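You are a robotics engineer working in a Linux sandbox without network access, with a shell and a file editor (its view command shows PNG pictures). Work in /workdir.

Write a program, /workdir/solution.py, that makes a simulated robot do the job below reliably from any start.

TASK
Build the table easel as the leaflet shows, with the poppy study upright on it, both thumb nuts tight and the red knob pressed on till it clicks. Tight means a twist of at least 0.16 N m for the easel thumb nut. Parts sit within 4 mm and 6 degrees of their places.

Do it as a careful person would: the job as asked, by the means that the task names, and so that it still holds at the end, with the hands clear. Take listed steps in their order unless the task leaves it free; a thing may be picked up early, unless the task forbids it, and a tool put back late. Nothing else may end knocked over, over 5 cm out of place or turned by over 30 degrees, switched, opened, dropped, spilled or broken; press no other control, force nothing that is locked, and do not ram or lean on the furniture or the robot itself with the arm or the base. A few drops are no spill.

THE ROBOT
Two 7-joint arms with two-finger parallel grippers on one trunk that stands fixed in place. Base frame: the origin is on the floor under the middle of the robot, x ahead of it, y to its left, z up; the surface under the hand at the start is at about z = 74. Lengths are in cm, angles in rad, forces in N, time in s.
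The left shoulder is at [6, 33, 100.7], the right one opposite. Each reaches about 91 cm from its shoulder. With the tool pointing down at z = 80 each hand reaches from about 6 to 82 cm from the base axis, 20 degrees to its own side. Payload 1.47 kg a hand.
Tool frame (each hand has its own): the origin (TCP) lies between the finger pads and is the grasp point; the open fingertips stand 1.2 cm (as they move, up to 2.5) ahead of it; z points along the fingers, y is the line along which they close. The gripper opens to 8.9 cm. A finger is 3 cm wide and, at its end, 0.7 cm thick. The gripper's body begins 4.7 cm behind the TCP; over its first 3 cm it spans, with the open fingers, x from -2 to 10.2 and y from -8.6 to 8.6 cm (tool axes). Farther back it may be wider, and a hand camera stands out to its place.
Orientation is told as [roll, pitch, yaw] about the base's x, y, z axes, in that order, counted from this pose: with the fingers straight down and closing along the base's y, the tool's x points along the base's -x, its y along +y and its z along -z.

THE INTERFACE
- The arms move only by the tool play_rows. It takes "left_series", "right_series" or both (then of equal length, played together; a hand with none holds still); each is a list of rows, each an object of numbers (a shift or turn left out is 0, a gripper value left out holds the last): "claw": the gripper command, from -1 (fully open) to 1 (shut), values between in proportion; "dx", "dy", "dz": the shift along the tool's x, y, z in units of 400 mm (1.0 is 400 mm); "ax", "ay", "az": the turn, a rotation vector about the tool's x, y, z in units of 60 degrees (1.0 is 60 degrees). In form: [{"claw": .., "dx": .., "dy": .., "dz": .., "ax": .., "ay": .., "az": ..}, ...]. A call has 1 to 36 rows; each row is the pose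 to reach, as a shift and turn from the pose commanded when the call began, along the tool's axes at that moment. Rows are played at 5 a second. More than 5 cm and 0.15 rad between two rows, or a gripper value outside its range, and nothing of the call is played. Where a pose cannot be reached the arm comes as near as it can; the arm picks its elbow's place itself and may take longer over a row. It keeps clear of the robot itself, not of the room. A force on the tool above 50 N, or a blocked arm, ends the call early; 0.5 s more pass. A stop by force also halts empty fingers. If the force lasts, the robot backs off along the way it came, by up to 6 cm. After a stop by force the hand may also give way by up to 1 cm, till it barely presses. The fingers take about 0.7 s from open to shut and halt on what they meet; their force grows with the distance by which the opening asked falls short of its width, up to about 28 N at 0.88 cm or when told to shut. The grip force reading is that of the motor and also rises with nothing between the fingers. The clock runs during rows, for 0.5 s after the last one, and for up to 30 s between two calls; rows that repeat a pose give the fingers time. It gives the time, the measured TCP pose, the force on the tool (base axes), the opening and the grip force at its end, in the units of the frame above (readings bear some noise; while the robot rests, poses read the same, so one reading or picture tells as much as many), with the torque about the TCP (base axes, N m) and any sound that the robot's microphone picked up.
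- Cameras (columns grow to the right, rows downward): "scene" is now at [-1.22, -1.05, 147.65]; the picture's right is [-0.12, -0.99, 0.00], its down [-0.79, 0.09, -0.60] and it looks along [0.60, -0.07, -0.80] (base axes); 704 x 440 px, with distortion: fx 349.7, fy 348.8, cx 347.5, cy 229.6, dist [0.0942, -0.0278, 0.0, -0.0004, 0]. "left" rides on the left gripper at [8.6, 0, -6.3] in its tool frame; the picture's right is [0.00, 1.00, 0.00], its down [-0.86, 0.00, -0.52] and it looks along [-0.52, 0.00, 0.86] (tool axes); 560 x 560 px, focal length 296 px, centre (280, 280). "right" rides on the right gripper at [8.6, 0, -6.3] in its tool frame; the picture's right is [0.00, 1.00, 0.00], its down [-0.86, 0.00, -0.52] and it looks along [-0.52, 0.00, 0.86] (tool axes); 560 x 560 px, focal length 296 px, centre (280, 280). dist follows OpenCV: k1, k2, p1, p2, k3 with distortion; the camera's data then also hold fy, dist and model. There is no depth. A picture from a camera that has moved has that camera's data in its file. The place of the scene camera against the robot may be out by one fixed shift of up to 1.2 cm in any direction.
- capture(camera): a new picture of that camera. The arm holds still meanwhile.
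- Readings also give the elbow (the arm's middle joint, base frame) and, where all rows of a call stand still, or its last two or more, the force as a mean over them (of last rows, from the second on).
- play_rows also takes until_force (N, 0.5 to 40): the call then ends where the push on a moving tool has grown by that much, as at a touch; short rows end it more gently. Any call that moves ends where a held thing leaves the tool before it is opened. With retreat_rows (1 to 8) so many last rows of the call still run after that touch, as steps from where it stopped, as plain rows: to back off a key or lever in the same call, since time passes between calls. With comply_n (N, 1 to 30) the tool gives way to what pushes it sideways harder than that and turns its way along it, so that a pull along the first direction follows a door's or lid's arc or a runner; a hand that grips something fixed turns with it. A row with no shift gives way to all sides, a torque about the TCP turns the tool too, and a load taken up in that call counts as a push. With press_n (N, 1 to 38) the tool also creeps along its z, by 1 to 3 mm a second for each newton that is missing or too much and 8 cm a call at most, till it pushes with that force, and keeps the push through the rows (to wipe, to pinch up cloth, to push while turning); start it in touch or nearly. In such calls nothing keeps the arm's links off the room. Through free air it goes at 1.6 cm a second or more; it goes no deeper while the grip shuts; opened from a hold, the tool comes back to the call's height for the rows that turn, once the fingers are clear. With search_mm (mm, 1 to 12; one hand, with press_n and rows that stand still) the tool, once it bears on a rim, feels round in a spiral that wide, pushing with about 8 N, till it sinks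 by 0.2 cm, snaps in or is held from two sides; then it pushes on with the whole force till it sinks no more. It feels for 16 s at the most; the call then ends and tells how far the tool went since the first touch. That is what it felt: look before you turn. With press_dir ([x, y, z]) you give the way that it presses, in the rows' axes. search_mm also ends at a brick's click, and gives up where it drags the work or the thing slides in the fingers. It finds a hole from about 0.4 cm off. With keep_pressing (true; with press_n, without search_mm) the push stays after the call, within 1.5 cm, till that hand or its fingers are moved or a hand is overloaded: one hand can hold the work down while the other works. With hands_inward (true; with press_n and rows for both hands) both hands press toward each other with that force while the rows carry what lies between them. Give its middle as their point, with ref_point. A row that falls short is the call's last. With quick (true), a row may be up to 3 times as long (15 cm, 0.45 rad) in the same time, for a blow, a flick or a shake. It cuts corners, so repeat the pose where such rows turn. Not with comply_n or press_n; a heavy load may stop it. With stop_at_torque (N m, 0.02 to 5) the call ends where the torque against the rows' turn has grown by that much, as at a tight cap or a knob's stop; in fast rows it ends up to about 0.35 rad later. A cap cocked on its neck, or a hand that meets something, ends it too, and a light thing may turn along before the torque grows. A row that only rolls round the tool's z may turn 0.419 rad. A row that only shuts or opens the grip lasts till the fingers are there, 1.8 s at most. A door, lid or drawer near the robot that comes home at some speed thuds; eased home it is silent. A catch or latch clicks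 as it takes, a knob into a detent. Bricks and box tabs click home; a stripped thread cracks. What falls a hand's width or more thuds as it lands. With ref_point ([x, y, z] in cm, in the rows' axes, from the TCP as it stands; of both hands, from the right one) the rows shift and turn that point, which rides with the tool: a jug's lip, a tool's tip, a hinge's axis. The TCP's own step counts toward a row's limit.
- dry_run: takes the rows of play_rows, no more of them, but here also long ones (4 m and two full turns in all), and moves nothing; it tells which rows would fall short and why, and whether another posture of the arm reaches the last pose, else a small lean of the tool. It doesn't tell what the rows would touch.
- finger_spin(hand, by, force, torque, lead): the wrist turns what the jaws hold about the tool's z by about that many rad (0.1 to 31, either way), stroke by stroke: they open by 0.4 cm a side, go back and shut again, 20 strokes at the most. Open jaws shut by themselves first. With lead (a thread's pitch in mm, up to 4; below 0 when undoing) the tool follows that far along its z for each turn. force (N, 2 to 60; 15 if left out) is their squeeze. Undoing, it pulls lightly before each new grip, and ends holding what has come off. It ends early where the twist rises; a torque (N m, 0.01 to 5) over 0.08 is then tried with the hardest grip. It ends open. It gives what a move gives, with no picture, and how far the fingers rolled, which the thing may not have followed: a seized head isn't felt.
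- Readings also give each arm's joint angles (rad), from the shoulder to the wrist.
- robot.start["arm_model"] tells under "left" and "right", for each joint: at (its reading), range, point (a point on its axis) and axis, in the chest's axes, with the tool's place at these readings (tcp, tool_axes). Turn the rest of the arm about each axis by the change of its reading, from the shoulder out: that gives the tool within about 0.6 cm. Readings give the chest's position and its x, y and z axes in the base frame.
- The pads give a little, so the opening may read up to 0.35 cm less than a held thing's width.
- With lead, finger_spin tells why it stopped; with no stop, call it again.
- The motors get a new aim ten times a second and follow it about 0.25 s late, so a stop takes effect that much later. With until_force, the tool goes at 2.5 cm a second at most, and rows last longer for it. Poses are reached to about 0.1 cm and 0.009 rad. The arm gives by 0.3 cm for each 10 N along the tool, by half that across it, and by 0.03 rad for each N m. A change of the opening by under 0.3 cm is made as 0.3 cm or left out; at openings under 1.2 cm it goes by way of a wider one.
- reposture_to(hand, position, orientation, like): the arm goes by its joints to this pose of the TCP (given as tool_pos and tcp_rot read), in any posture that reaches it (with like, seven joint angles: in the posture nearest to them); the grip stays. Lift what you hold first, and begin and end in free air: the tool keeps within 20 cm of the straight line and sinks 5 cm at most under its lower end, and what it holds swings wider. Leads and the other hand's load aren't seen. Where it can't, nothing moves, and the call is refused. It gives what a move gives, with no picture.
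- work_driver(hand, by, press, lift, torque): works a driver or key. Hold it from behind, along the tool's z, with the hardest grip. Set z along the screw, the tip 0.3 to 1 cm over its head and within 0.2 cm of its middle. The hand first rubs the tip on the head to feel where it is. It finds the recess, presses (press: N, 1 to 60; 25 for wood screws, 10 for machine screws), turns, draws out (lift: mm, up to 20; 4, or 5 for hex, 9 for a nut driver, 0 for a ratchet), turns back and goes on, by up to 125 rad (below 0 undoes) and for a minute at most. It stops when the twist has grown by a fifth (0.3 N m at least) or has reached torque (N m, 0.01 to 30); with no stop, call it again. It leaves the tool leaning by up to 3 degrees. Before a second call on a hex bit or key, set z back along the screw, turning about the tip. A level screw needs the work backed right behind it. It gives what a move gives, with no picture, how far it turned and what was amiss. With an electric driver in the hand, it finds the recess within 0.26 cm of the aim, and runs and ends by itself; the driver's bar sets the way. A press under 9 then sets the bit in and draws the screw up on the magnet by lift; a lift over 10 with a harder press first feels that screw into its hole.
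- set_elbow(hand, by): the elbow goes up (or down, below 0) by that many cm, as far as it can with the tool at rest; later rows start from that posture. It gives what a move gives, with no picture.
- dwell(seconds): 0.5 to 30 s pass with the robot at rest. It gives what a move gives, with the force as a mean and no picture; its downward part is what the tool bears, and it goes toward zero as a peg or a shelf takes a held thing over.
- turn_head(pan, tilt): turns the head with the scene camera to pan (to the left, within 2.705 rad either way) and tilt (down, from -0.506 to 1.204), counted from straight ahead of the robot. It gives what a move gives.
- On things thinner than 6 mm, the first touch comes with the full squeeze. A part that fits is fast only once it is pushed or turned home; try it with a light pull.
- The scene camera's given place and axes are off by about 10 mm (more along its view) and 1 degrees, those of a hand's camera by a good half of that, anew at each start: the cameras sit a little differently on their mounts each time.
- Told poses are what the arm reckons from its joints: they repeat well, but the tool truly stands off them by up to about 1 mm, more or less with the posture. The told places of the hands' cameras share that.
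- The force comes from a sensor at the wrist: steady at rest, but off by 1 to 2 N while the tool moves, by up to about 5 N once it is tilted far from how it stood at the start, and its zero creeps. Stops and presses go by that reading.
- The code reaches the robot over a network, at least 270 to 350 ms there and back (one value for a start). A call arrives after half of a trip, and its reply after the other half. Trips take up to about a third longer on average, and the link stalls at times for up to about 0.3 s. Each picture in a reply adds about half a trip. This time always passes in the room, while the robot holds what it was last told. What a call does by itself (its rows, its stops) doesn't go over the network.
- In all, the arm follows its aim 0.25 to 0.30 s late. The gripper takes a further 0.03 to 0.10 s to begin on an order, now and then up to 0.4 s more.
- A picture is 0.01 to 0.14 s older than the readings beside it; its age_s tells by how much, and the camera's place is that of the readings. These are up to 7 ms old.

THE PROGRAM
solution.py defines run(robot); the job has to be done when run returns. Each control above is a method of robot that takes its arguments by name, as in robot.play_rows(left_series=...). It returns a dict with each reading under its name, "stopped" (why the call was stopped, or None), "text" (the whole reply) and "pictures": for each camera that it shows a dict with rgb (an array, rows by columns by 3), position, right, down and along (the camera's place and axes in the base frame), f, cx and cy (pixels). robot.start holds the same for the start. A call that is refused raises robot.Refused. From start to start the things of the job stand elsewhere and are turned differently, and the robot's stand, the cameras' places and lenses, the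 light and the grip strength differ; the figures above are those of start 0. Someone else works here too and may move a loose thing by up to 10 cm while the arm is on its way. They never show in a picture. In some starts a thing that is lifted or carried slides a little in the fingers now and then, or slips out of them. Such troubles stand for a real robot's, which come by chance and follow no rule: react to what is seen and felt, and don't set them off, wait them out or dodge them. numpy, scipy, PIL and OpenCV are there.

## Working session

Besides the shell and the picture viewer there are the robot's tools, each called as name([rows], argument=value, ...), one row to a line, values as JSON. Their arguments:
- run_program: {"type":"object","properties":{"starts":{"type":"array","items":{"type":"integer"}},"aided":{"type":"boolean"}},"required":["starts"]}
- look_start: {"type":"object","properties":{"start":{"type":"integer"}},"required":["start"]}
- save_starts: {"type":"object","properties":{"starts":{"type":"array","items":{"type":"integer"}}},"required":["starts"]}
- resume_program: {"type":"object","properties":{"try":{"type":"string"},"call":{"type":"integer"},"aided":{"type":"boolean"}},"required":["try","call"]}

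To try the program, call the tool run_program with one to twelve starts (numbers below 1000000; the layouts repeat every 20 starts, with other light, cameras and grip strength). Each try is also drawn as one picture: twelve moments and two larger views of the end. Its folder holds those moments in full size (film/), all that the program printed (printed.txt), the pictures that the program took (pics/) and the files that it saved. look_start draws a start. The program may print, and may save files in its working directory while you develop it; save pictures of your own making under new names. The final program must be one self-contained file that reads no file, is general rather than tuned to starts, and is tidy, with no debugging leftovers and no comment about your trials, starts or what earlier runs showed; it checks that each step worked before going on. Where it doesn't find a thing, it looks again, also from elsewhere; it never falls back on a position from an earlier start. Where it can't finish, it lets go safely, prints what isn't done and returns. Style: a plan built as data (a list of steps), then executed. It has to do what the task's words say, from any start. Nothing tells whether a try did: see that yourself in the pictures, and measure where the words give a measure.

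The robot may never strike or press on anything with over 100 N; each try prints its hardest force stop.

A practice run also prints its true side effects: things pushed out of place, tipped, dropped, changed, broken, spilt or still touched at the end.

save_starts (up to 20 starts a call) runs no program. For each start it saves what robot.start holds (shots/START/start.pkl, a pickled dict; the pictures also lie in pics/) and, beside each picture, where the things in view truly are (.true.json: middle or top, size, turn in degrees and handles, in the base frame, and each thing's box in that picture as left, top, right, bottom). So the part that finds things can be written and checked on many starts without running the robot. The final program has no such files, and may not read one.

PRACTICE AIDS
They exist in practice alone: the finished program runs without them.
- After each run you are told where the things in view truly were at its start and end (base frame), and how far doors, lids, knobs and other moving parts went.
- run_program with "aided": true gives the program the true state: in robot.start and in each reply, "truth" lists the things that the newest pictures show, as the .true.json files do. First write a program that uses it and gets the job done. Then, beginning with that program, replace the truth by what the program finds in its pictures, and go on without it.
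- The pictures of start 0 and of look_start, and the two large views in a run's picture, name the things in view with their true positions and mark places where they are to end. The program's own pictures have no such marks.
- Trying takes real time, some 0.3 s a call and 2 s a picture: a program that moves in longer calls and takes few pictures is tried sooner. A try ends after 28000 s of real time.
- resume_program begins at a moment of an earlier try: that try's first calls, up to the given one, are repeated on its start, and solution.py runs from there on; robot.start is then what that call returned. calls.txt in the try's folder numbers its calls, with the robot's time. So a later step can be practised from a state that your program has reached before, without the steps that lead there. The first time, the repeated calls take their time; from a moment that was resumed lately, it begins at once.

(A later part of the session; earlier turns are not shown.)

```bash
cd /workdir; sed -n 372,385p src/j_build.py; cat logger.py devrun.py; cat x_corner.py | head -60; cat sl.sh lg.sh; sed -n 1,120p src/h_motion.py
```

```text
                    self.take(*min(options, key=lambda option: option[0])[1:])
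                else:
                    LOG("relay", kind.name)
                    self.take_up(things[0], finals)
        raise Trouble(f"no {kind.name} could be taken up in a way that serves")

    # ---- lining it up by sight

    def gate_pose(self, step, gate):
        """The pose in which the part just meets a gate: square to the base, or to two posts."""
        hosts = [self.built[name].T for _, name, _ in gate]
        own = np.array([point for point, _, _ in gate], float)
        theirs = np.array([moved(T, point) for T, (_, _, point) in zip(hosts, gate)])
        axes = (self.scene.base.T @ step.seat)[:3, :3]
import pickle, time, os
class Logged:
    """development only: records every call"""
    def __init__(s, robot):
        s.r = robot; s.start = robot.start; s.Refused = robot.Refused; s.n = 0; s.t = robot.start.get("time_s", 0); s.t0 = time.time()
        s.last = robot.start; s.f = open("log.pkl", "wb"); s.put("start", {}, robot.start)
    def put(s, name, k, o):
        if isinstance(o, dict):
            o = dict(o); o["pictures"] = {c: {a: b for a, b in p.items() if a != "rgb"} for c, p in (o.get("pictures") or {}).items()}
        pickle.dump((s.n, name, k, o), s.f); s.f.flush()
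    def __getattr__(s, name):
        f = getattr(s.r, name)
        def g(**k):
            s.n += 1
            try: o = f(**k)
            except s.Refused as e:
                s.put(name, k, str(e)); raise
            s.t = o.get("time_s", s.t); s.put(name, k, o)
            if "left_tool_pos" in o: s.last = o
            return o
        return g
# development harness, appended to the sources by mk.py
import pickle, time, traceback, os
_F = open("dbg.txt", "w"); _ROBOT = [None]; _N = [0]
def _fmt(x):
    if isinstance(x, np.ndarray): return np.array2string(x, precision=3, suppress_small=True, max_line_width=300).replace("\n", "")
    if isinstance(x, (float, np.floating)): return f"{x:.3f}"
    if isinstance(x, (tuple, list)): return "[" + " ".join(map(_fmt, x)) + "]"
    return str(x)
def LOG(*a):
    r = _ROBOT[0]; _F.write(f"{r.n:4d} {r.t:6.1f} " + " ".join(map(_fmt, a)) + "\n"); _F.flush()
def SHOW(views, sightings):
    _N[0] += 1
    out = []
    for v in views:
        out.append((v.call, [(s.linearise([])[0].astype('f4'), s.miss.astype('f4'), s.trust.astype('f4')) for s in sightings if s.view is v and len(s)]))
    with open("show.pkl", "ab") as f: pickle.dump((_N[0], out), f)
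    return f"#{_N[0]}"
_capture = Arm.capture
def _cap(self, other):
    if _ROBOT[0].t > 2700: raise Impasse("dev time limit")
    v = _capture(self, other); v.call = _ROBOT[0].n; return v
Arm.capture = _cap
def save_state(b, name):
    sc = b.scene; ref = lambda c: None if c is None else ('base' if c is sc.base else c.side)
    st = dict(things=[(ref(t.carrier), None if t.guess is None else (t.guess.T, t.guess.nominal), t.offset, t.seat) for t in sc.things],
              top=sc.top, bare=sc.bare, edge=sc.near_edge, site=b.site, built={k: sc.things.index(t) for k, t in b.built.items()},
              mounts=[a.mount.T for a in b.arms], model={**{k: _START[k] for k in ("arm_model", "chest position", "chest axes")}},
              pos=[_ROBOT[0].last[s + "_tool_pos"] for s in ("left", "right")], call=_ROBOT[0].n)
    pickle.dump(st, open(f"state_{name.replace(' ', '_')}.pkl", "wb")); LOG("STATE", name)
def load_state(b, st):
    sc = b.scene
    for t, (c, g, o, seat) in zip(sc.things, st["things"]):
        t.carrier = sc.base if c == 'base' else None; t.offset = o; t.seat = seat
        if g is not None: t.guess = Guess(g[1]); t.guess.T = g[0]
    sc.top, sc.bare, sc.near_edge, b.site = st["top"], st["bare"], st["edge"], st["site"]
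    sc.rate_cells()
    b.built = {k: sc.things[i] for k, i in st["built"].items()}
    for a, T in zip(b.arms, st["mounts"]): a.mount.T = T if abs(T[:3, 3]).max() > 5 else CAMERA @ T
def run(robot):
    global _START
    robot = _ROBOT[0] = Logged(robot); st = None
    if RESUME:
        st = pickle.load(open(RESUME, "rb")); robot.start = {**st["model"], **robot.start}; robot.n = st["call"]
        robot.start["pictures"] = {s: dict(position=[0, 0, 0], right=X, down=Y, along=Z) for s in ("left", "right")}
    _START = robot.start
    b = Builder(robot); done = None
    try:
        if st: load_state(b, st)
        else: b.take_stock(); save_state(b, "stock")
        for step in PLAN:
            if step.name in b.built: continue
            LOG("==== STEP", step.name)
            b.do(step); done = step.name; save_state(b, step.name)
            if step.name == UNTIL: break
    except (Trouble, Impasse) as e:
        LOG("GAVE UP", traceback.format_exc()); print("trouble:", e)
    except Exception as e:
        LOG("CRASH", traceback.format_exc()); print("crash:", repr(e))
    if not UNTIL:
        try: b.stand_down()
        except Exception as e: LOG("CRASH", traceback.format_exc()); print("crash:", repr(e))
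    print("done up to", done, "t", robot.t, "wall", round(time.time() - robot.t0))
def run(robot):
    global _START
    robot = _ROBOT[0] = Logged(robot); _START = robot.start
    b = Builder(robot); sc = b.scene
    def tell(what):
        r = robot.capture(camera=arm.side)
        print(what, "opening", round(arm.opening, 2), [t for t in r.get("truth", []) if "study" in str(t.get("name"))][:1], flush=True)
    try:
        b.take_stock(); save_state(b, "stock")
        study = sc.every("study")[0]; kind = study.kind
        s = b.picks(study, b.wishes(kind))[0]; arm = s.arm
        b.take(study, s)
        spots = b.spots(study, Boxes(), kind.rests[0])[1:200]
        parts = [shift(0, 0, 0.4) @ P @ turn(X, PI / 2 - 0.5) for P in spots]
        st = b.stances({(arm, b.held(arm)): 0}, parts, 8 * Z, sc.boxes([study]))[0]
        b.travel(arm, st.hover, st.q, st.sweep()); arm.move(st.T)
        arm.load = None; arm.set_fingers(WIDE_OPEN); arm.move(arm.aim @ shift(0, 0, -6))
        study.set(spots[st.tag]); b.relocate(study, study.T[:3, 3]); tell("flat")
        for width in (7.6, 5.5, 7.6):
            corner = []
            for sx, sz in itertools.product((-1, 1), repeat=2):
                u = unit((-sx, 0, -sz))
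                p = np.array((6.2 * sx, 0.1, 6.9 + 6.9 * sz)) + u * (width / 2 - 1.35)
                corner += grips([p], Y, (u, -u), width, {0: 0}, play=0.6, dip=0.3)
            s = b.picks(study, list(itertools.product(b.arms, corner)))[0]; arm = s.arm
            b.travel(arm, s.hover, s.q, s.sweep()); sc.confirms(b.look(arm), study)
            goal = study.T @ s.grip.T
            arm.move(pose(2 * Z) @ goal, opening=width + 1.2); arm.move(goal, step=0.5, until_force=5)
            arm.move(goal @ shift(0, 0, 0.3), step=0.07, until_force=2); tell("down")
            arm.set_fingers(0); tell("shut"); arm.play([arm.aim] * 5); tell("rest")
            down = arm.aim
            arm.move(pose(1.5 * Z) @ down, step=0.5); tell("1.5 up")
            arm.move(pose(10 * Z) @ down); tell("10 up")
            arm.play([arm.aim] * 15); tell("later")
            arm.move(pose(0.3 * Z) @ down, step=0.5, until_force=4)
            arm.set_fingers(WIDE_OPEN); arm.move(pose(10 * Z) @ down)
            b.relocate(study, study.T[:3, 3])
    except Exception as e:
        print(traceback.format_exc())
#!/bin/bash
# event list of runs
for r in "$@"; do echo "== $r"; grep -E "INJECT|STRESS|TROUBLE|GAVE UP|CRASH|found again|missed|hand over|making room|review:|clearing" runs/$r/dbg.txt | cut -c1-130 | awk '{k=$0; sub(/^ *[0-9]+ +[0-9.]+ /,"",k); if (k!=p) print; p=k}'; done
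#!/bin/bash
# lg.sh run from-pattern [lines]: compact log
grep -v "^ *[0-9]* *[0-9.]*       " runs/$1/dbg.txt | sed -n "/$2/,\$p" | grep -v "^  File\|^    \S\|^     *[~^]\| None force" | sed 's/stopped in row \([0-9]*\) ([a-z]* hand): the force on the tool changed by as much as was asked;.* force \[/TOUCH \1 [/; s/  */ /g' | cut -c1-170 | head -${3:-80}
# ---------------------------------------------------------------------------- planning moves

@dataclass(eq=False)
class Stance:
    """How an arm meets a part: the tool's pose there, and its pose and posture on the approach."""
    arm: Arm
    grip: Grip
    T: np.ndarray
    hover: np.ndarray
    q: np.ndarray
    cost: float
    tag: int = 0

    def sweep(self):
        """The room that the arm takes from the approach to the part."""
        linkage, way = self.arm.linkage, self.hover[:3, 3] - self.T[:3, 3]
        q = np.vstack([self.q, linkage.follow(self.q[None], self.T[None])[0]])
        hand = hand_boxes(self.grip.width + 2 * self.grip.play)
        return linkage.links(q) + hand.at(along(self.T, way, np.linspace(0, 1, 4)))


def seconds(q, other):
    """About how long an arm takes between two postures."""
    return abs(q - other).max(-1) / 0.75


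class Mover:
    """Plans and makes the arms' moves through free air."""

    def __init__(self, robot, scene):
        self.scene = scene
        self.arms = [Arm(robot, "left"), Arm(robot, "right")]
        self.trunk = Boxes.of(((-12, -50, 60), (15, 50, 76)), ((-10, -9, 60), (6, 9, 160)), *(
            arm.linkage.shoulder + [(-8, -8, -27), (8, 8, 8)] for arm in self.arms))
        self.random = np.random.default_rng(1)

    def other(self, arm):
        return self.arms[arm is self.arms[0]]

    def obstacles(self, arm):
        return self.scene.room() + self.scene.boxes([arm.load])

    def postures(self, arm, tools, obstacles, way=None):
        """The easiest clear posture for each tool pose, and its cost: infinite if there is none.
        With a way, the posture is that for the pose shifted by it, and must lead back."""
        best, costs = np.zeros((len(tools), 7)), np.full(len(tools), np.inf)
        if not len(tools):
            return best, costs
        linkage = arm.linkage
        index, q = linkage.solve(tools)
        cost = np.zeros(len(index))
        for share in (0, 0.5, 1) if len(index) and way is not None else [0] * bool(len(index)):
            if share:
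                q, reached = linkage.follow(q, along(tools[index], way, [share])[:, 0], 5)
                cost[~reached] = np.inf
            room = linkage.gaps(q, obstacles)
            cost += np.where(room > 1, 0.05 * (3 - room), np.inf)
            cost += linkage.strain(q)[0] / (1 if way is None else 3)
        cost += 0.08 * seconds(q, arm.joints)
        for k in np.argsort(-cost):
            best[index[k]], costs[index[k]] = q[k], cost[k]
        return best, costs

    def stances(self, wishes, parts, way, things):
        """Stances for the wishes (arm, grip) on a part at any of its poses, coming from way and
        clear of the things' boxes. Each is tagged with the index of its pose."""
        room = self.scene.room() + self.trunk
        shares = np.linspace(0, 1, int(np.linalg.norm(way) / 2.5) + 2)
        clear = {}
        for grip in {grip: None for _, grip in wishes}:
            hand = hand_boxes(grip.width + 2 * grip.play) + hand_boxes(grip.width)[:4]
            tools = np.reshape(parts, (-1, 4, 4)) @ grip.T
            tags = np.flatnonzero((tools[:, 2, 2] < 0.05) & (hand.gaps(tools, room, 0.2) > 0.05))
            gaps = hand.gaps(along(tools[tags], way, shares), things, 1.3).reshape(-1, len(shares))
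            clear[grip] = [(grip, tag, tools[tag], grip.cost + 1.5 * max(0.7 - free.min(), 0))
                           for tag, free in zip(tags, gaps) if free.min() > 0.08 and free[-1] > 0.6]
        found = []
        for arm in self.arms:
            options = [entry for who, grip in wishes if who is arm for entry in clear[grip]]
            q, costs = self.postures(arm, np.array([o[2] for o in options]),
                                     self.scene.room() + things, way)
            found += [Stance(arm, grip, T, pose(way) @ T, q[k], cost + costs[k], tag)
                      for k, (grip, tag, T, cost) in enumerate(options) if costs[k] < np.inf]
        return sorted(found, key=lambda stance: stance.cost)

    def gaps(self, arm, q, obstacles):
        """Tool poses for the postures, and the least gap between arm and obstacles in each."""
        tools = arm.linkage.forward(q)[0]
        return tools, np.minimum(arm.hand().gaps(tools, obstacles + self.trunk, 3.5),
                                 arm.linkage.gaps(q, obstacles, 3.5))

    def passable(self, arm, a, b, obstacles):
        """Whether the joints can go straight from one posture to another. The gap to the
        obstacles may be small near the ends and must be wide between them."""
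        tools, gaps = self.gaps(arm, np.linspace(a, b, int(abs(b - a).max() / 0.05) + 3), obstacles)
        gone = np.r_[0, np.cumsum(np.linalg.norm(np.diff(tools[:, :3, 3], axis=0), axis=1))]
        needed = np.minimum(gaps[0] + 0.15 * gone, gaps[-1] + 0.15 * (gone[-1] - gone))
        return (gaps > np.minimum(needed - np.clip(needed / 2, 0.05, 0.4), 3.2)).all()

    def raised(self, arm, q):
        """The posture, and the same with the hand higher up or drawn in."""
        T = arm.linkage.forward(q[None])[0][0]
        inward = unit((arm.linkage.shoulder - T[:3, 3]) * (1, 1, 0))
        ways = [7 * Z, 15 * Z + 4 * inward, 24 * Z + 12 * inward, 4 * Z - 12 * T[:3, 2],
                8 * Z + 12 * inward, -5 * T[:3, 2], 10 * Z + 8 * X]
        goals = np.array([pose(way) @ T for way in ways])
        others, reached = arm.linkage.follow(np.tile(q, (len(goals), 1)), goals, 10)
        return np.vstack([q, others[reached]])

    def exposure(self, arm, q):
        """For each posture, how near the load is to being carried off the table top: 0 to 1."""
        kind = arm.load.kind
        x, _, z, _ = (arm.linkage.forward(q)[0] @ arm.load.local @ np.r_[kind.middle, 1]).T
        margin = x - self.scene.near_edge - 0.4 * kind.half.max() - 0.25 * (z - TABLE)
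        return 1 / (1 + np.exp(margin / 2.5))

    def route(self, arm, q, obstacles):
        """The quickest clear list of postures that leads to q, or None. Loads stay over the
        table where they can."""
        linkage, random, n = arm.linkage, self.random, 90
```

```bash
cd /workdir; cat > x_flip.py <<'E'
# development only: tips a nut or the knob over on purpose, to practise setting it right again
def _cap(self, other):
    if _ROBOT[0].t > 1300: raise Impasse("dev time limit")
    v = _capture(self, other); v.call = _ROBOT[0].n; return v
Arm.capture = _cap
def run(robot):
    global _START
    robot = _ROBOT[0] = Logged(robot); _START = robot.start
    b = Builder(robot); sc = b.scene
    rnd = np.random.default_rng(int(np.sum(_START["pictures"]["left"]["rgb"][::7, ::7].astype(int))))
    b.seatings = lambda step, wishes, base, things: [Stance(a, g, None, None, None, 1.0 * (a.side == "left")) for a, g in wishes]
    def tip(thing, slant, tilt, height):
        kind = thing.kind
        wishes = {w: c for w, c in b.wishes(kind).items() if (w[1] is kind.grips[-4] or w[1] is kind.grips[-3] if slant else c < SPARE)}
        for _ in range(3):
            picks = b.picks(thing, wishes)
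            if not picks: b.shift_thing(thing, Boxes()); continue
            if b.take(thing, picks[0]): break
        else: raise Trouble("test: not taken")
        arm = picks[0].arm
        spots = [P for P in b.spots(thing, Boxes(), kind.rests[0]) if P[0, 3] > sc.near_edge + 12][:10]
        for h in height + np.arange(4) * 2:
            parts = [shift(P[0, 3], P[1, 3], TABLE + h) @ turn(Z, a) @ turn(X, tilt) @ pose(-kind.middle) @ spin
                     for P in spots for a in np.arange(8) * PI / 4 for spin in kind.turns]
            found = b.stances({(arm, b.held(arm)): 0}, parts, 6 * Z, sc.boxes([thing]))
            if found: break
        else: raise Trouble("test: no place")
        st = found[0]
        b.travel(arm, st.hover, st.q, st.sweep()); arm.move(st.T)
        LOG("INJECT tip", kind.name, arm.side, "slant", slant, "tilt", tilt, "height", h, arm.load.T[:3, 3])
        arm.play([arm.aim], arm.grip.width + 1.2)
    def right(thing):
        step = next(s for s in PLAN if s.kind == thing.kind.name); reasons = ["dropped"]; n0 = robot.n
        others = [t for t in sc.every(step.kind) if t is not thing]
        while len(reasons) < 7:
            try:
                b.recover(thorough=reasons[-1] in reasons[:-1])
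                for t in others: t.misses["hemmed in"] = 50
                up = thing.T[2, 2]
                st = b.fetch(step)
                LOG("STRESS OK", step.kind, "up was", up, "calls", robot.n - n0, "same", st.arm.load is thing, reasons[1:])
                print("ok", step.kind, "up was", round(up, 2), "calls", robot.n - n0, reasons[1:])
                b.empty_hand(st.arm); return
            except Trouble as e:
                LOG("TROUBLE", e); reasons.append(str(e))
            finally:
                for t in others: t.misses.clear()
        LOG("STRESS FAIL", step.kind, reasons); print("FAIL", step.kind, reasons)
        for arm in b.arms: b.unload(arm)
    try:
        b.take_stock(); save_state(b, "stock")
        nuts, knob = sc.every("nut"), sc.every("knob")[0]
        for thing, slant, tilt, height in ((nuts[0], 1, 2.3, 2.5), (knob, 1, rnd.choice((1.6, 2.4)), 2.5), (nuts[1], 0, 1.55, 7)):
            try:
                tip(thing, slant, tilt, height)
            except Trouble as e:
                LOG("TROUBLE in test", e); print("test:", e)
                with contextlib.suppress(Trouble):
                    b.recover(False)
                    for arm in b.arms: b.unload(arm)
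                continue
            right(thing)
        b.stand_down()
    except Exception as e:
        LOG("CRASH", traceback.format_exc()); print(traceback.format_exc())
E
python3 - <<'E'
from dev import *
G={'LOG':lambda *a:None}; exec(source(),G)
for n in ('nut','knob'):
    k=G['KINDS'][n]
    for i,g in enumerate(k.grips): print(n,i-len(k.grips),g.cost,'tool z in part',g.T[:3,2].round(2),'cam',g.T[:3,0].round(2),g.T[:3,3].round(2))
E
python3 mk.py "" "" x_flip.py; python3 -c "import ast; ast.parse(open('solution.py').read())"
```

```text
nut -8 0.0 tool z in part [ 0.  0. -1.] cam [1. 0. 0.] [0.   0.   2.79]
nut -7 6.0 tool z in part [ 0.52  0.   -0.85] cam [0.85 0.   0.52] [-0.63  0.    3.12]
nut -6 6.5 tool z in part [ 0.72  0.   -0.7 ] cam [0.7  0.   0.72] [-1.12  0.    2.99]
nut -5 7.0 tool z in part [ 0.84  0.   -0.54] cam [0.54 0.   0.84] [-1.44  0.    2.76]
nut -4 8.5 tool z in part [-0.83  0.   -0.56] cam [-0.56  0.    0.83] [1.86 0.   2.63]
nut -3 8.5 tool z in part [-0.56  0.   -0.83] cam [ 0.83  0.   -0.56] [1.54 0.   3.31]
nut -2 8.5 tool z in part [-0.83  0.    0.56] cam [-0.56  0.   -0.83] [ 1.86  0.   -1.18]
nut -1 8.5 tool z in part [-0.56  0.    0.83] cam [0.83 0.   0.56] [ 1.54  0.   -1.86]
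knob -8 0.0 tool z in part [ 0.  0. -1.] cam [1. 0. 0.] [0.   0.   3.24]
knob -7 6.0 tool z in part [ 0.52  0.   -0.85] cam [0.85 0.   0.52] [-0.63  0.    3.17]
knob -6 6.5 tool z in part [ 0.72  0.   -0.7 ] cam [0.7  0.   0.72] [-1.12  0.    3.04]
knob -5 7.0 tool z in part [ 0.84  0.   -0.54] cam [0.54 0.   0.84] [-1.44  0.    2.81]
knob -4 8.5 tool z in part [-0.83  0.   -0.56] cam [-0.56  0.    0.83] [2.11 0.   2.74]
knob -3 8.5 tool z in part [-0.56  0.   -0.83] cam [ 0.83  0.   -0.56] [1.79 0.   3.41]
knob -2 8.5 tool z in part [-0.83  0.    0.56] cam [-0.56  0.   -0.83] [ 2.11  0.   -0.39]
knob -1 8.5 tool z in part [-0.56  0.    0.83] cam [0.83 0.   0.56] [ 1.79  0.   -1.06]
```

run_program(starts=[120,121,122,123,124,126,129,130], aided=true)

```text
start 120: the program ran to its end; ended at 305 s after 164 calls; force stops 0; side effects: none; picture: runs/029_start120/film.png
truly, at the start (base frame, cm): easel base middle [67.9, -10.3, 75.4], turned -70.0 degrees; easel upright middle [48.0, 31.8, 74.8], turned -68.0 degrees; easel brace middle [69.8, 6.6, 76.4], turned -80.0 degrees; shelf pin middle [43.4, -16.7, 76.0], turned -101.0 degrees; steel washer middle [41.9, -24.2, 75.6], turned -101.0 degrees; easel upright middle [61.0, 23.0, 74.8], turned -82.0 degrees; easel brace middle [76.5, 6.1, 76.4], turned -105.0 degrees; shelf pin middle [42.6, -20.4, 76.0], turned -101.0 degrees; steel washer middle [41.1, -27.9, 75.6], turned -101.0 degrees; easel ledge middle [51.7, 2.7, 75.1], turned -88.0 degrees; easel mast middle [61.3, 17.9, 74.5], turned -92.0 degrees; easel cross rail middle [36.8, 6.4, 74.6], turned 89.0 degrees; poppy study board middle [60.6, -36.3, 81.5], turned -66.0 degrees; top clamp middle [82.8, 20.4, 74.9], turned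 176.0 degrees; small water pot middle [61.3, -51.4, 76.5], turned 131.0 degrees; brush beaker middle [51.0, -14.1, 77.1], turned 107.0 degrees
truly, at the end (base frame, cm): easel base middle [67.9, -10.3, 75.4], turned -70.0 degrees; easel upright middle [48.0, 31.8, 74.8], turned -68.0 degrees; easel brace middle [69.8, 6.6, 76.4], turned -80.0 degrees; shelf pin middle [43.4, -16.7, 76.0], turned -101.0 degrees; steel washer middle [41.9, -24.2, 75.6], turned -101.0 degrees; easel upright middle [61.0, 23.0, 74.8], turned -82.0 degrees; easel brace middle [76.5, 6.1, 76.4], turned -105.0 degrees; shelf pin middle [42.6, -20.4, 76.0], turned -101.0 degrees; steel washer middle [41.1, -27.9, 75.6], turned -101.0 degrees; easel ledge middle [51.7, 2.7, 75.1], turned -88.0 degrees; easel mast middle [61.3, 17.9, 74.5], turned -92.0 degrees; easel cross rail middle [36.8, 6.4, 74.6], turned 89.0 degrees; poppy study board middle [60.6, -36.3, 81.5], turned -66.0 degrees; top clamp middle [82.8, 20.4, 74.9], turned 176.0 degrees; small water pot middle [61.3, -51.4, 76.5], turned 131.0 degrees; brush beaker middle [51.0, -14.1, 77.1], turned 107.0 degrees
test: test: no place
test: the knob slipped out of the fingers
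ok nut up was 0.0 calls 64 []

start 121: the program ran to its end; ended at 433 s after 237 calls; force stops 0; side effects: none; picture: runs/029_start121/film.png
truly, at the start (base frame, cm): easel base middle [53.1, -20.8, 75.4], turned 93.0 degrees; easel upright middle [36.5, 20.7, 74.8], turned -110.0 degrees; easel brace middle [46.4, -4.9, 76.4], turned -59.0 degrees; shelf pin middle [32.7, -28.1, 76.0], turned -88.0 degrees; steel washer middle [32.9, -35.7, 75.6], turned -88.0 degrees; easel upright middle [40.1, 13.3, 74.8], turned -94.0 degrees; easel brace middle [64.0, -1.1, 76.4], turned -103.0 degrees; shelf pin middle [32.8, -31.9, 76.0], turned -88.0 degrees; steel washer middle [33.0, -39.5, 75.6], turned -88.0 degrees; easel ledge middle [38.5, -11.6, 75.1], turned -98.0 degrees; easel mast middle [44.0, 6.8, 74.5], turned -92.0 degrees; easel cross rail middle [28.9, -6.0, 74.6], turned -82.0 degrees; poppy study board middle [62.3, -45.3, 81.5], turned -66.0 degrees; top clamp middle [62.8, 7.4, 74.9], turned -36.0 degrees; small water pot middle [50.2, -39.4, 76.5], turned -55.0 degrees; brush beaker middle [39.7, -57.4, 77.1], turned -173.0 degrees
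truly, at the end (base frame, cm): easel base middle [53.1, -20.8, 75.4], turned 93.0 degrees; easel upright middle [36.5, 20.7, 74.8], turned -110.0 degrees; easel brace middle [46.4, -4.9, 76.4], turned -59.0 degrees; shelf pin middle [32.7, -28.1, 76.0], turned -88.0 degrees; steel washer middle [32.9, -35.7, 75.6], turned -88.0 degrees; easel upright middle [40.1, 13.3, 74.8], turned -94.0 degrees; easel brace middle [64.0, -1.1, 76.4], turned -103.0 degrees; shelf pin middle [32.8, -31.9, 76.0], turned -88.0 degrees; steel washer middle [33.0, -39.5, 75.6], turned -88.0 degrees; easel ledge middle [38.5, -11.6, 75.1], turned -98.0 degrees; easel mast middle [44.0, 6.8, 74.5], turned -92.0 degrees; easel cross rail middle [28.9, -6.0, 74.6], turned -82.0 degrees; poppy study board middle [62.3, -45.3, 81.5], turned -66.0 degrees; top clamp middle [62.8, 7.4, 74.9], turned -36.0 degrees; small water pot middle [50.2, -39.4, 76.5], turned -55.0 degrees; brush beaker middle [39.7, -57.4, 77.1], turned -173.0 degrees
test: test: no place
ok knob up was 0.11 calls 37 []
ok nut up was 0.0 calls 73 []

start 122: the program ran to its end; ended at 1142 s after 579 calls; force stops 0; side effects: none; picture: runs/029_start122/film.png
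truly, at the start (base frame, cm): easel base middle [60.9, -11.0, 75.4], turned -76.0 degrees; easel upright middle [57.6, 29.9, 74.8], turned -90.0 degrees; easel brace middle [45.7, 6.0, 76.4], turned -65.0 degrees; shelf pin middle [40.9, -24.3, 76.0], turned -98.0 degrees; steel washer middle [39.9, -31.9, 75.6], turned -98.0 degrees; easel upright middle [50.7, 23.1, 74.8], turned -109.0 degrees; easel brace middle [64.1, 4.7, 76.4], turned -101.0 degrees; shelf pin middle [40.4, -28.1, 76.0], turned -98.0 degrees; steel washer middle [39.4, -35.6, 75.6], turned -98.0 degrees; easel ledge middle [43.4, -7.4, 75.1], turned -82.0 degrees; easel mast middle [48.6, 12.0, 74.5], turned -80.0 degrees; easel cross rail middle [34.2, -8.3, 74.6], turned 98.0 degrees; poppy study board middle [60.0, -34.2, 81.5], turned -89.0 degrees; top clamp middle [70.1, 11.1, 74.9], turned -112.0 degrees; small water pot middle [48.3, -30.3, 76.5], turned 3.0 degrees; brush beaker middle [40.1, -47.3, 77.1], turned 128.0 degrees
truly, at the end (base frame, cm): easel base middle [60.9, -11.0, 75.4], turned -76.0 degrees; easel upright middle [57.6, 29.9, 74.8], turned -90.0 degrees; easel brace middle [45.7, 6.0, 76.4], turned -65.0 degrees; shelf pin middle [40.9, -24.3, 76.0], turned -98.0 degrees; steel washer middle [39.9, -31.9, 75.6], turned -98.0 degrees; easel upright middle [50.7, 23.1, 74.8], turned -109.0 degrees; easel brace middle [64.1, 4.7, 76.4], turned -101.0 degrees; shelf pin middle [40.4, -28.1, 76.0], turned -98.0 degrees; steel washer middle [39.4, -35.6, 75.6], turned -98.0 degrees; easel ledge middle [43.4, -7.4, 75.1], turned -82.0 degrees; easel mast middle [48.6, 12.0, 74.5], turned -80.0 degrees; easel cross rail middle [34.2, -8.3, 74.6], turned 98.0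 degrees; poppy study board middle [60.0, -34.2, 81.5], turned -89.0 degrees; top clamp middle [70.1, 11.1, 74.9], turned -112.0 degrees; small water pot middle [48.3, -30.3, 76.5], turned 3.0 degrees; brush beaker middle [39.7, -47.3, 77.1], turned 127.0 degrees
test: test: not taken
ok knob up was -0.76 calls 71 ['the right arm was stopped or went astray']
ok nut up was -1.0 calls 393 ['the nut could not be taken up', 'the nut could not be taken up', 'the nut could not be taken up']

start 123: the program ran to its end; ended at 400 s after 218 calls; force stops 0; side effects: none; picture: runs/029_start123/film.png
truly, at the start (base frame, cm): easel base middle [56.3, -15.9, 75.4], turned 10.0 degrees; easel upright middle [42.9, 26.2, 74.8], turned -96.0 degrees; easel brace middle [55.1, 1.1, 76.4], turned -77.0 degrees; shelf pin middle [32.3, -19.0, 76.0], turned -76.0 degrees; steel washer middle [34.1, -26.4, 75.6], turned -76.0 degrees; easel upright middle [45.2, 18.6, 74.8], turned -101.0 degrees; easel brace middle [65.7, 3.7, 76.4], turned -103.0 degrees; shelf pin middle [33.2, -22.7, 76.0], turned -76.0 degrees; steel washer middle [35.0, -30.1, 75.6], turned -76.0 degrees; easel ledge middle [36.9, -4.1, 75.1], turned -95.0 degrees; easel mast middle [49.9, 11.7, 74.5], turned -82.0 degrees; easel cross rail middle [28.5, -2.1, 74.6], turned -94.0 degrees; poppy study board middle [54.8, -37.5, 81.5], turned -90.0 degrees; top clamp middle [72.3, 18.3, 74.9], turned 42.0 degrees; small water pot middle [65.4, -31.7, 76.5], turned -65.0 degrees; brush beaker middle [34.2, -44.2, 77.1], turned 109.0 degrees
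truly, at the end (base frame, cm): easel base middle [56.3, -15.9, 75.4], turned 10.0 degrees; easel upright middle [42.9, 26.2, 74.8], turned -96.0 degrees; easel brace middle [55.1, 1.1, 76.4], turned -77.0 degrees; shelf pin middle [32.3, -19.0, 76.0], turned -76.0 degrees; steel washer middle [34.1, -26.4, 75.6], turned -76.0 degrees; easel upright middle [45.2, 18.6, 74.8], turned -101.0 degrees; easel brace middle [65.7, 3.7, 76.4], turned -103.0 degrees; shelf pin middle [33.2, -22.7, 76.0], turned -76.0 degrees; steel washer middle [35.0, -30.1, 75.6], turned -76.0 degrees; easel ledge middle [36.9, -4.1, 75.1], turned -95.0 degrees; easel mast middle [49.9, 11.7, 74.5], turned -82.0 degrees; easel cross rail middle [28.5, -2.1, 74.6], turned -94.0 degrees; poppy study board middle [54.8, -37.5, 81.5], turned -90.0 degrees; top clamp middle [72.3, 18.3, 74.9], turned 42.0 degrees; small water pot middle [65.4, -31.7, 76.5], turned -65.0 degrees; brush beaker middle [34.2, -44.2, 77.1], turned 109.0 degrees
test: test: not taken
ok knob up was 0.11 calls 50 []
ok nut up was 1.0 calls 45 []

start 124: the program ran to its end; ended at 304 s after 164 calls; force stops 0; side effects: none; picture: runs/029_start124/film.png
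truly, at the start (base frame, cm): easel base middle [71.3, -14.5, 75.4], turned -91.0 degrees; easel upright middle [59.1, 26.8, 74.8], turned -86.0 degrees; easel brace middle [60.2, 6.4, 76.4], turned -90.0 degrees; shelf pin middle [57.5, -21.2, 76.0], turned -97.0 degrees; steel washer middle [56.6, -28.8, 75.6], turned -97.0 degrees; easel upright middle [53.8, 20.1, 74.8], turned -103.0 degrees; easel brace middle [70.2, 8.3, 76.4], turned -88.0 degrees; shelf pin middle [57.1, -25.0, 76.0], turned -97.0 degrees; steel washer middle [56.2, -32.5, 75.6], turned -97.0 degrees; easel ledge middle [57.0, -7.0, 75.1], turned -85.0 degrees; easel mast middle [61.9, 13.0, 74.5], turned -86.0 degrees; easel cross rail middle [47.2, -1.2, 74.6], turned -81.0 degrees; poppy study board middle [74.5, -36.1, 81.5], turned -99.0 degrees; top clamp middle [86.0, 16.4, 74.9], turned 169.0 degrees; small water pot middle [65.1, -55.3, 76.5], turned -170.0 degrees; brush beaker middle [52.4, -39.8, 77.1], turned -9.0 degrees
truly, at the end (base frame, cm): easel base middle [71.3, -14.5, 75.4], turned -91.0 degrees; easel upright middle [59.1, 26.8, 74.8], turned -86.0 degrees; easel brace middle [60.2, 6.4, 76.4], turned -90.0 degrees; shelf pin middle [57.5, -21.2, 76.0], turned -97.0 degrees; steel washer middle [56.6, -28.7, 75.6], turned -97.0 degrees; easel upright middle [53.8, 20.1, 74.8], turned -103.0 degrees; easel brace middle [70.2, 8.3, 76.4], turned -88.0 degrees; shelf pin middle [57.1, -25.0, 76.0], turned -97.0 degrees; steel washer middle [56.2, -32.5, 75.6], turned -97.0 degrees; easel ledge middle [57.0, -7.0, 75.1], turned -85.0 degrees; easel mast middle [61.9, 13.0, 74.5], turned -86.0 degrees; easel cross rail middle [47.2, -1.2, 74.6], turned -81.0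 degrees; poppy study board middle [74.5, -36.1, 81.5], turned -99.0 degrees; top clamp middle [86.0, 16.4, 74.9], turned 169.0 degrees; small water pot middle [65.1, -55.3, 76.5], turned -170.0 degrees; brush beaker middle [52.4, -39.8, 77.1], turned -9.0 degrees
test: test: no place
test: test: not taken
ok nut up was 0.82 calls 38 []

start 126: the program ran to its end; ended at 269 s after 145 calls; force stops 0; side effects: none; picture: runs/029_start126/film.png
truly, at the start (base frame, cm): easel base middle [62.0, -4.9, 75.4], turned -77.0 degrees; easel upright middle [47.6, 28.9, 74.8], turned -93.0 degrees; easel brace middle [61.7, 15.0, 76.4], turned -107.0 degrees; shelf pin middle [39.9, -16.3, 76.0], turned -66.0 degrees; steel washer middle [43.1, -23.2, 75.6], turned -66.0 degrees; easel upright middle [47.5, 24.3, 74.8], turned -91.0 degrees; easel brace middle [61.5, 10.8, 76.4], turned -88.0 degrees; shelf pin middle [41.5, -19.7, 76.0], turned -66.0 degrees; steel washer middle [44.6, -26.7, 75.6], turned -66.0 degrees; easel ledge middle [44.1, 4.1, 75.1], turned -85.0 degrees; easel mast middle [45.7, 17.4, 74.5], turned -92.0 degrees; easel cross rail middle [35.3, 0.9, 74.6], turned -91.0 degrees; poppy study board middle [59.5, -28.0, 81.5], turned -89.0 degrees; top clamp middle [61.5, 26.5, 74.9], turned 76.0 degrees; small water pot middle [61.9, -45.8, 76.5], turned -111.0 degrees; brush beaker middle [49.7, -48.0, 77.1], turned 25.0 degrees
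truly, at the end (base frame, cm): easel base middle [62.0, -4.9, 75.4], turned -77.0 degrees; easel upright middle [47.6, 28.9, 74.8], turned -93.0 degrees; easel brace middle [61.7, 15.0, 76.4], turned -107.0 degrees; shelf pin middle [39.9, -16.3, 76.0], turned -66.0 degrees; steel washer middle [43.1, -23.2, 75.6], turned -66.0 degrees; easel upright middle [47.5, 24.3, 74.8], turned -91.0 degrees; easel brace middle [61.5, 10.8, 76.4], turned -88.0 degrees; shelf pin middle [41.5, -19.7, 76.0], turned -66.0 degrees; steel washer middle [44.6, -26.7, 75.6], turned -66.0 degrees; easel ledge middle [44.1, 4.1, 75.1], turned -85.0 degrees; easel mast middle [45.7, 17.4, 74.5], turned -92.0 degrees; easel cross rail middle [35.3, 0.9, 74.6], turned -91.0 degrees; poppy study board middle [59.5, -28.0, 81.5], turned -89.0 degrees; top clamp middle [61.5, 26.5, 74.9], turned 76.0 degrees; small water pot middle [61.9, -45.8, 76.5], turned -111.0 degrees; brush beaker middle [49.7, -48.0, 77.1], turned 25.0 degrees
test: test: no place
test: the knob slipped out of the fingers
ok nut up was 0.02 calls 59 []

start 129: the program ran to its end; ended at 296 s after 156 calls; force stops 0; side effects: none; picture: runs/029_start129/film.png
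truly, at the start (base frame, cm): easel base middle [70.8, -2.4, 75.4], turned -15.0 degrees; easel upright middle [63.8, 30.9, 74.8], turned -91.0 degrees; easel brace middle [63.7, 10.5, 76.4], turned -94.0 degrees; shelf pin middle [48.8, -16.4, 76.0], turned -90.0 degrees; steel washer middle [48.8, -24.0, 75.6], turned -90.0 degrees; easel upright middle [63.3, 24.4, 74.8], turned -95.0 degrees; easel brace middle [72.3, 10.6, 76.4], turned -95.0 degrees; shelf pin middle [48.8, -20.2, 76.0], turned -90.0 degrees; steel washer middle [48.8, -27.8, 75.6], turned -90.0 degrees; easel ledge middle [53.8, 0.5, 75.1], turned -90.0 degrees; easel mast middle [62.8, 14.6, 74.5], turned -88.0 degrees; easel cross rail middle [47.1, 2.4, 74.6], turned -85.0 degrees; poppy study board middle [66.0, -31.9, 81.5], turned -66.0 degrees; top clamp middle [88.8, 19.6, 74.9], turned -10.0 degrees; small water pot middle [56.4, -44.6, 76.5], turned -166.0 degrees; brush beaker middle [56.0, -36.4, 77.1], turned 39.0 degrees
truly, at the end (base frame, cm): easel base middle [70.8, -2.4, 75.4], turned -15.0 degrees; easel upright middle [63.8, 30.9, 74.8], turned -91.0 degrees; easel brace middle [63.7, 10.5, 76.4], turned -94.0 degrees; shelf pin middle [48.8, -16.4, 76.0], turned -90.0 degrees; steel washer middle [48.8, -24.0, 75.6], turned -90.0 degrees; easel upright middle [63.3, 24.4, 74.8], turned -95.0 degrees; easel brace middle [72.3, 10.6, 76.4], turned -95.0 degrees; shelf pin middle [48.8, -20.2, 76.0], turned -90.0 degrees; steel washer middle [48.8, -27.8, 75.6], turned -90.0 degrees; easel ledge middle [53.8, 0.5, 75.1], turned -90.0 degrees; easel mast middle [62.8, 14.6, 74.5], turned -88.0 degrees; easel cross rail middle [47.1, 2.4, 74.6], turned -85.0 degrees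; poppy study board middle [66.0, -31.9, 81.5], turned -66.0 degrees; top clamp middle [88.8, 19.6, 74.9], turned -10.0 degrees; small water pot middle [56.4, -44.6, 76.5], turned -166.0 degrees; brush beaker middle [56.0, -36.4, 77.1], turned 39.0 degrees
test: test: no place
test: the knob slipped out of the fingers
ok nut up was -0.0 calls 38 []

start 130: the program ran to its end; ended at 259 s after 142 calls; force stops 0; side effects: none; picture: runs/029_start130/film.png
truly, at the start (base frame, cm): easel base middle [63.2, -8.7, 75.4], turned -79.0 degrees; easel upright middle [46.7, 31.5, 74.8], turned -83.0 degrees; easel brace middle [53.2, 8.7, 76.4], turned -70.0 degrees; shelf pin middle [43.6, -15.3, 76.0], turned -96.0 degrees; steel washer middle [42.8, -22.9, 75.6], turned -96.0 degrees; easel upright middle [49.9, 23.9, 74.8], turned -81.0 degrees; easel brace middle [68.9, 10.4, 76.4], turned -108.0 degrees; shelf pin middle [43.2, -19.1, 76.0], turned -96.0 degrees; steel washer middle [42.4, -26.6, 75.6], turned -96.0 degrees; easel ledge middle [43.2, 2.7, 75.1], turned -94.0 degrees; easel mast middle [49.6, 17.0, 74.5], turned -83.0 degrees; easel cross rail middle [33.4, 17.4, 74.6], turned 88.0 degrees; poppy study board middle [61.4, -30.3, 81.5], turned -87.0 degrees; top clamp middle [70.5, 16.2, 74.9], turned -8.0 degrees; small water pot middle [52.8, -33.7, 76.5], turned -154.0 degrees; brush beaker middle [53.1, -44.6, 77.1], turned 32.0 degrees
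truly, at the end (base frame, cm): easel base middle [63.2, -8.7, 75.4], turned -79.0 degrees; easel upright middle [46.7, 31.5, 74.8], turned -83.0 degrees; easel brace middle [53.2, 8.7, 76.4], turned -70.0 degrees; shelf pin middle [43.6, -15.3, 76.0], turned -96.0 degrees; steel washer middle [42.8, -22.9, 75.6], turned -96.0 degrees; easel upright middle [49.9, 23.9, 74.8], turned -81.0 degrees; easel brace middle [68.9, 10.4, 76.4], turned -108.0 degrees; shelf pin middle [43.2, -19.1, 76.0], turned -96.0 degrees; steel washer middle [42.4, -26.6, 75.6], turned -96.0 degrees; easel ledge middle [43.2, 2.7, 75.1], turned -94.0 degrees; easel mast middle [49.6, 17.0, 74.5], turned -83.0 degrees; easel cross rail middle [33.4, 17.4, 74.6], turned 88.0 degrees; poppy study board middle [61.4, -30.3, 81.5], turned -87.0 degrees; top clamp middle [70.5, 16.2, 74.9], turned -8.0 degrees; small water pot middle [52.8, -33.7, 76.5], turned -154.0 degrees; brush beaker middle [53.2, -44.1, 77.1], turned 37.0 degrees
test: test: no place
test: the knob slipped out of the fingers
ok nut up was -0.0 calls 40 []
```

```bash
cd /workdir; cp v/solution_028.py solution.py; for s in 122; do grep -E "grasp|missed|still there|off by|INJECT|STRESS|TROUBLE|found again|in hand|regrip|relay|hand over" runs/029_start$s/dbg.txt | cut -c1-140 | head -110; done
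```

```text
  18   42.4 grasp nut right 5 9.230 [ 69.217 -30.509  77.312]
  22   58.0 off by [0.096 0.000]
  25   63.5 still there 81 0.963 #2
  27   68.0 missed
  36   84.2 grasp nut right 5 10.310 [ 69.434 -29.529  77.311]
  40   91.0 off by [0.157 0.000]
  43   95.9 still there 78 0.987 #4
  45  100.3 missed
  56  121.2 grasp nut right 5 8.790 [ 69.155 -28.483  77.308]
  60  127.2 off by [0.069 0.000]
  63  133.3 still there 78 0.408 #6
  63  133.3 missed
  72  150.1 TROUBLE in test test: not taken
  74  150.1 grasp knob right 5 8.610 [ 64.702 -54.05   77.411]
  77  157.2 off by [0.023 0.000]
  80  162.4 still there 64 0.905 #9
  83  166.1 in hand [-0.003  0.017 -0.023 -0.003  0.006  0.001]
  85  171.8 INJECT tip knob right slant 1 tilt 1.600 height 2.500 [ 46.577 -45.073  76.625]
  92  178.9 TROUBLE the right arm was stopped or went astray
 104  198.9 found again: knob [ 48.803 -44.97   76.232] [-0.115  0.634 -0.765] False
 104  198.9 relay knob
 104  198.9 grasp knob right 6 8.580 [ 49.75  -43.936  77.856]
 107  208.7 off by [0.068 0.011]
 110  215.2 still there 82 0.939 #40
 113  219.1 in hand [ 0.014  0.019  0.052 -0.001  0.011 -0.   ]
 113  219.1 regrip knob
 115  223.1 in hand [ 0.029  0.018  0.047 -0.002  0.01  -0.002]
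 120  233.2 relay knob
 120  233.2 grasp knob right 4 8.970 [ 50.023 -43.827  77.304]
 132  253.4 found again: knob [ 51.676 -45.812  74.775] [-0.422  0.884  0.204] False
 132  253.4 grasp knob right 5 9.230 [ 50.3   -43.171  77.218]
 135  261.5 off by [0.094 0.030]
 138  267.3 still there 64 0.905 #72
 141  270.8 in hand [-0.001  0.062 -0.02  -0.004  0.001  0.001]
 141  270.8 regrip knob
 143  275.2 in hand [ 0.017  0.043 -0.033 -0.002  0.004  0.   ]
 148  285.7 grasp knob right 0 0.070 [ 53.7   -48.     77.243]
 151  289.1 off by [0.019 0.000]
 154  294.2 still there 79 0.949 #77
 157  297.8 in hand [ 0.001 -0.034  0.002 -0.001  0.002 -0.   ]
 157  297.8 STRESS OK knob up was -0.765 calls 71 same True [the right arm was stopped or went astray]
 159  299.7 in hand [ 0.001 -0.033  0.001 -0.001  0.002  0.   ]
 164  309.9 grasp nut right 0 0.890 [ 37.392 -41.06   76.79 ]
 167  313.4 off by [0.094 0.000]
 170  318.2 still there 92 0.925 #81
 173  321.9 in hand [ 0.02   0.019 -0.018 -0.002 -0.005  0.   ]
 176  329.3 INJECT tip nut right slant 0 tilt 1.550 height 7 [ 48.23  -50.604  81.034]
 191  351.7 found again: nut [ 45.495 -50.203  75.326] [ 0. -0. -1.] True
 191  351.7 relay nut
 191  351.7 grasp nut right 7 8.650 [ 45.5   -51.739  77.185]
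 193  357.2 off by [0.102 0.000]
 196  362.3 still there 84 0.918 #109
 198  365.9 missed
 206  380.9 grasp nut right 7 8.660 [ 46.213 -51.208  77.156]
 208  386.0 off by [0.096 0.000]
 211  391.1 still there 79 0.937 #111
 213  394.5 missed
 224  417.7 grasp nut right 7 8.670 [ 46.53  -50.386  77.154]
 226  422.9 off by [0.055 0.001]
 229  427.6 still there 81 0.975 #113
 231  431.0 missed
 242  454.0 grasp nut right 7 8.660 [ 45.64  -50.206  77.154]
 244  458.8 off by [0.085 0.000]
 247  464.1 still there 78 0.936 #115
 249  467.6 missed
 260  490.4 grasp nut right 7 8.690 [ 46.418 -48.96   77.158]
 262  495.4 off by [0.023 0.000]
 265  500.5 still there 82 0.905 #117
 267  504.1 missed
 278  526.7 TROUBLE the nut could not be taken up
 280  526.7 relay nut
 280  526.7 grasp nut right 7 8.670 [ 45.711 -49.175  77.157]
 282  532.9 off by [0.054 0.001]
 285  538.1 still there 81 0.975 #120
 287  541.8 missed
 298  564.9 grasp nut right 7 8.720 [ 45.707 -47.894  77.153]
 300  570.4 off by [0.046 0.000]
 303  575.6 still there 83 0.869 #122
 305  579.0 missed
 315  600.8 grasp nut right 7 8.740 [ 45.1   -48.716  77.155]
 317  605.8 off by [0.015 0.000]
 320  610.9 still there 81 0.963 #124
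 322  615.0 missed
 333  637.6 grasp nut right 7 9.970 [ 45.079 -48.049  77.153]
 335  642.7 off by [0.086 0.000]
 338  647.9 still there 83 0.928 #126
 340  651.6 missed
 350  673.2 grasp nut right 7 10.230 [ 44.595 -48.564  77.155]
 352  678.3 off by [0.042 0.000]
 355  683.5 still there 81 0.856 #128
 357  687.6 missed
 368  710.3 TROUBLE the nut could not be taken up
 382  747.4 relay nut
 382  747.4 grasp nut right 7 11.430 [ 44.312 -48.408  77.161]
 384  751.7 off by [0.034 0.000]
 387  756.9 still there 81 0.926 #154
 389  760.6 missed
 400  783.2 grasp nut right 8 10.370 [ 43.451 -47.84   76.69 ]
 402  788.9 off by [0.083 0.000]
 405  794.1 still there 105 0.931 #156
 408  797.8 in hand [ 0.07  -0.036 -0.003  0.002 -0.008  0.001]
 408  797.8 regrip nut
 410  799.9 in hand [ 0.058 -0.031  0.006 -0.    -0.013  0.001]
 415  810.1 relay nut
 415  810.1 grasp nut right 7 8.600 [ 48.288 -49.419  77.159]
 419  816.5 off by [0.032 0.000]
 422  821.8 still there 78 0.949 #160
 424  825.3 missed
 432  840.1 grasp nut right 7 8.670 [ 48.825 -48.641  77.157]
 434  845.2 off by [0.027 0.001]
```

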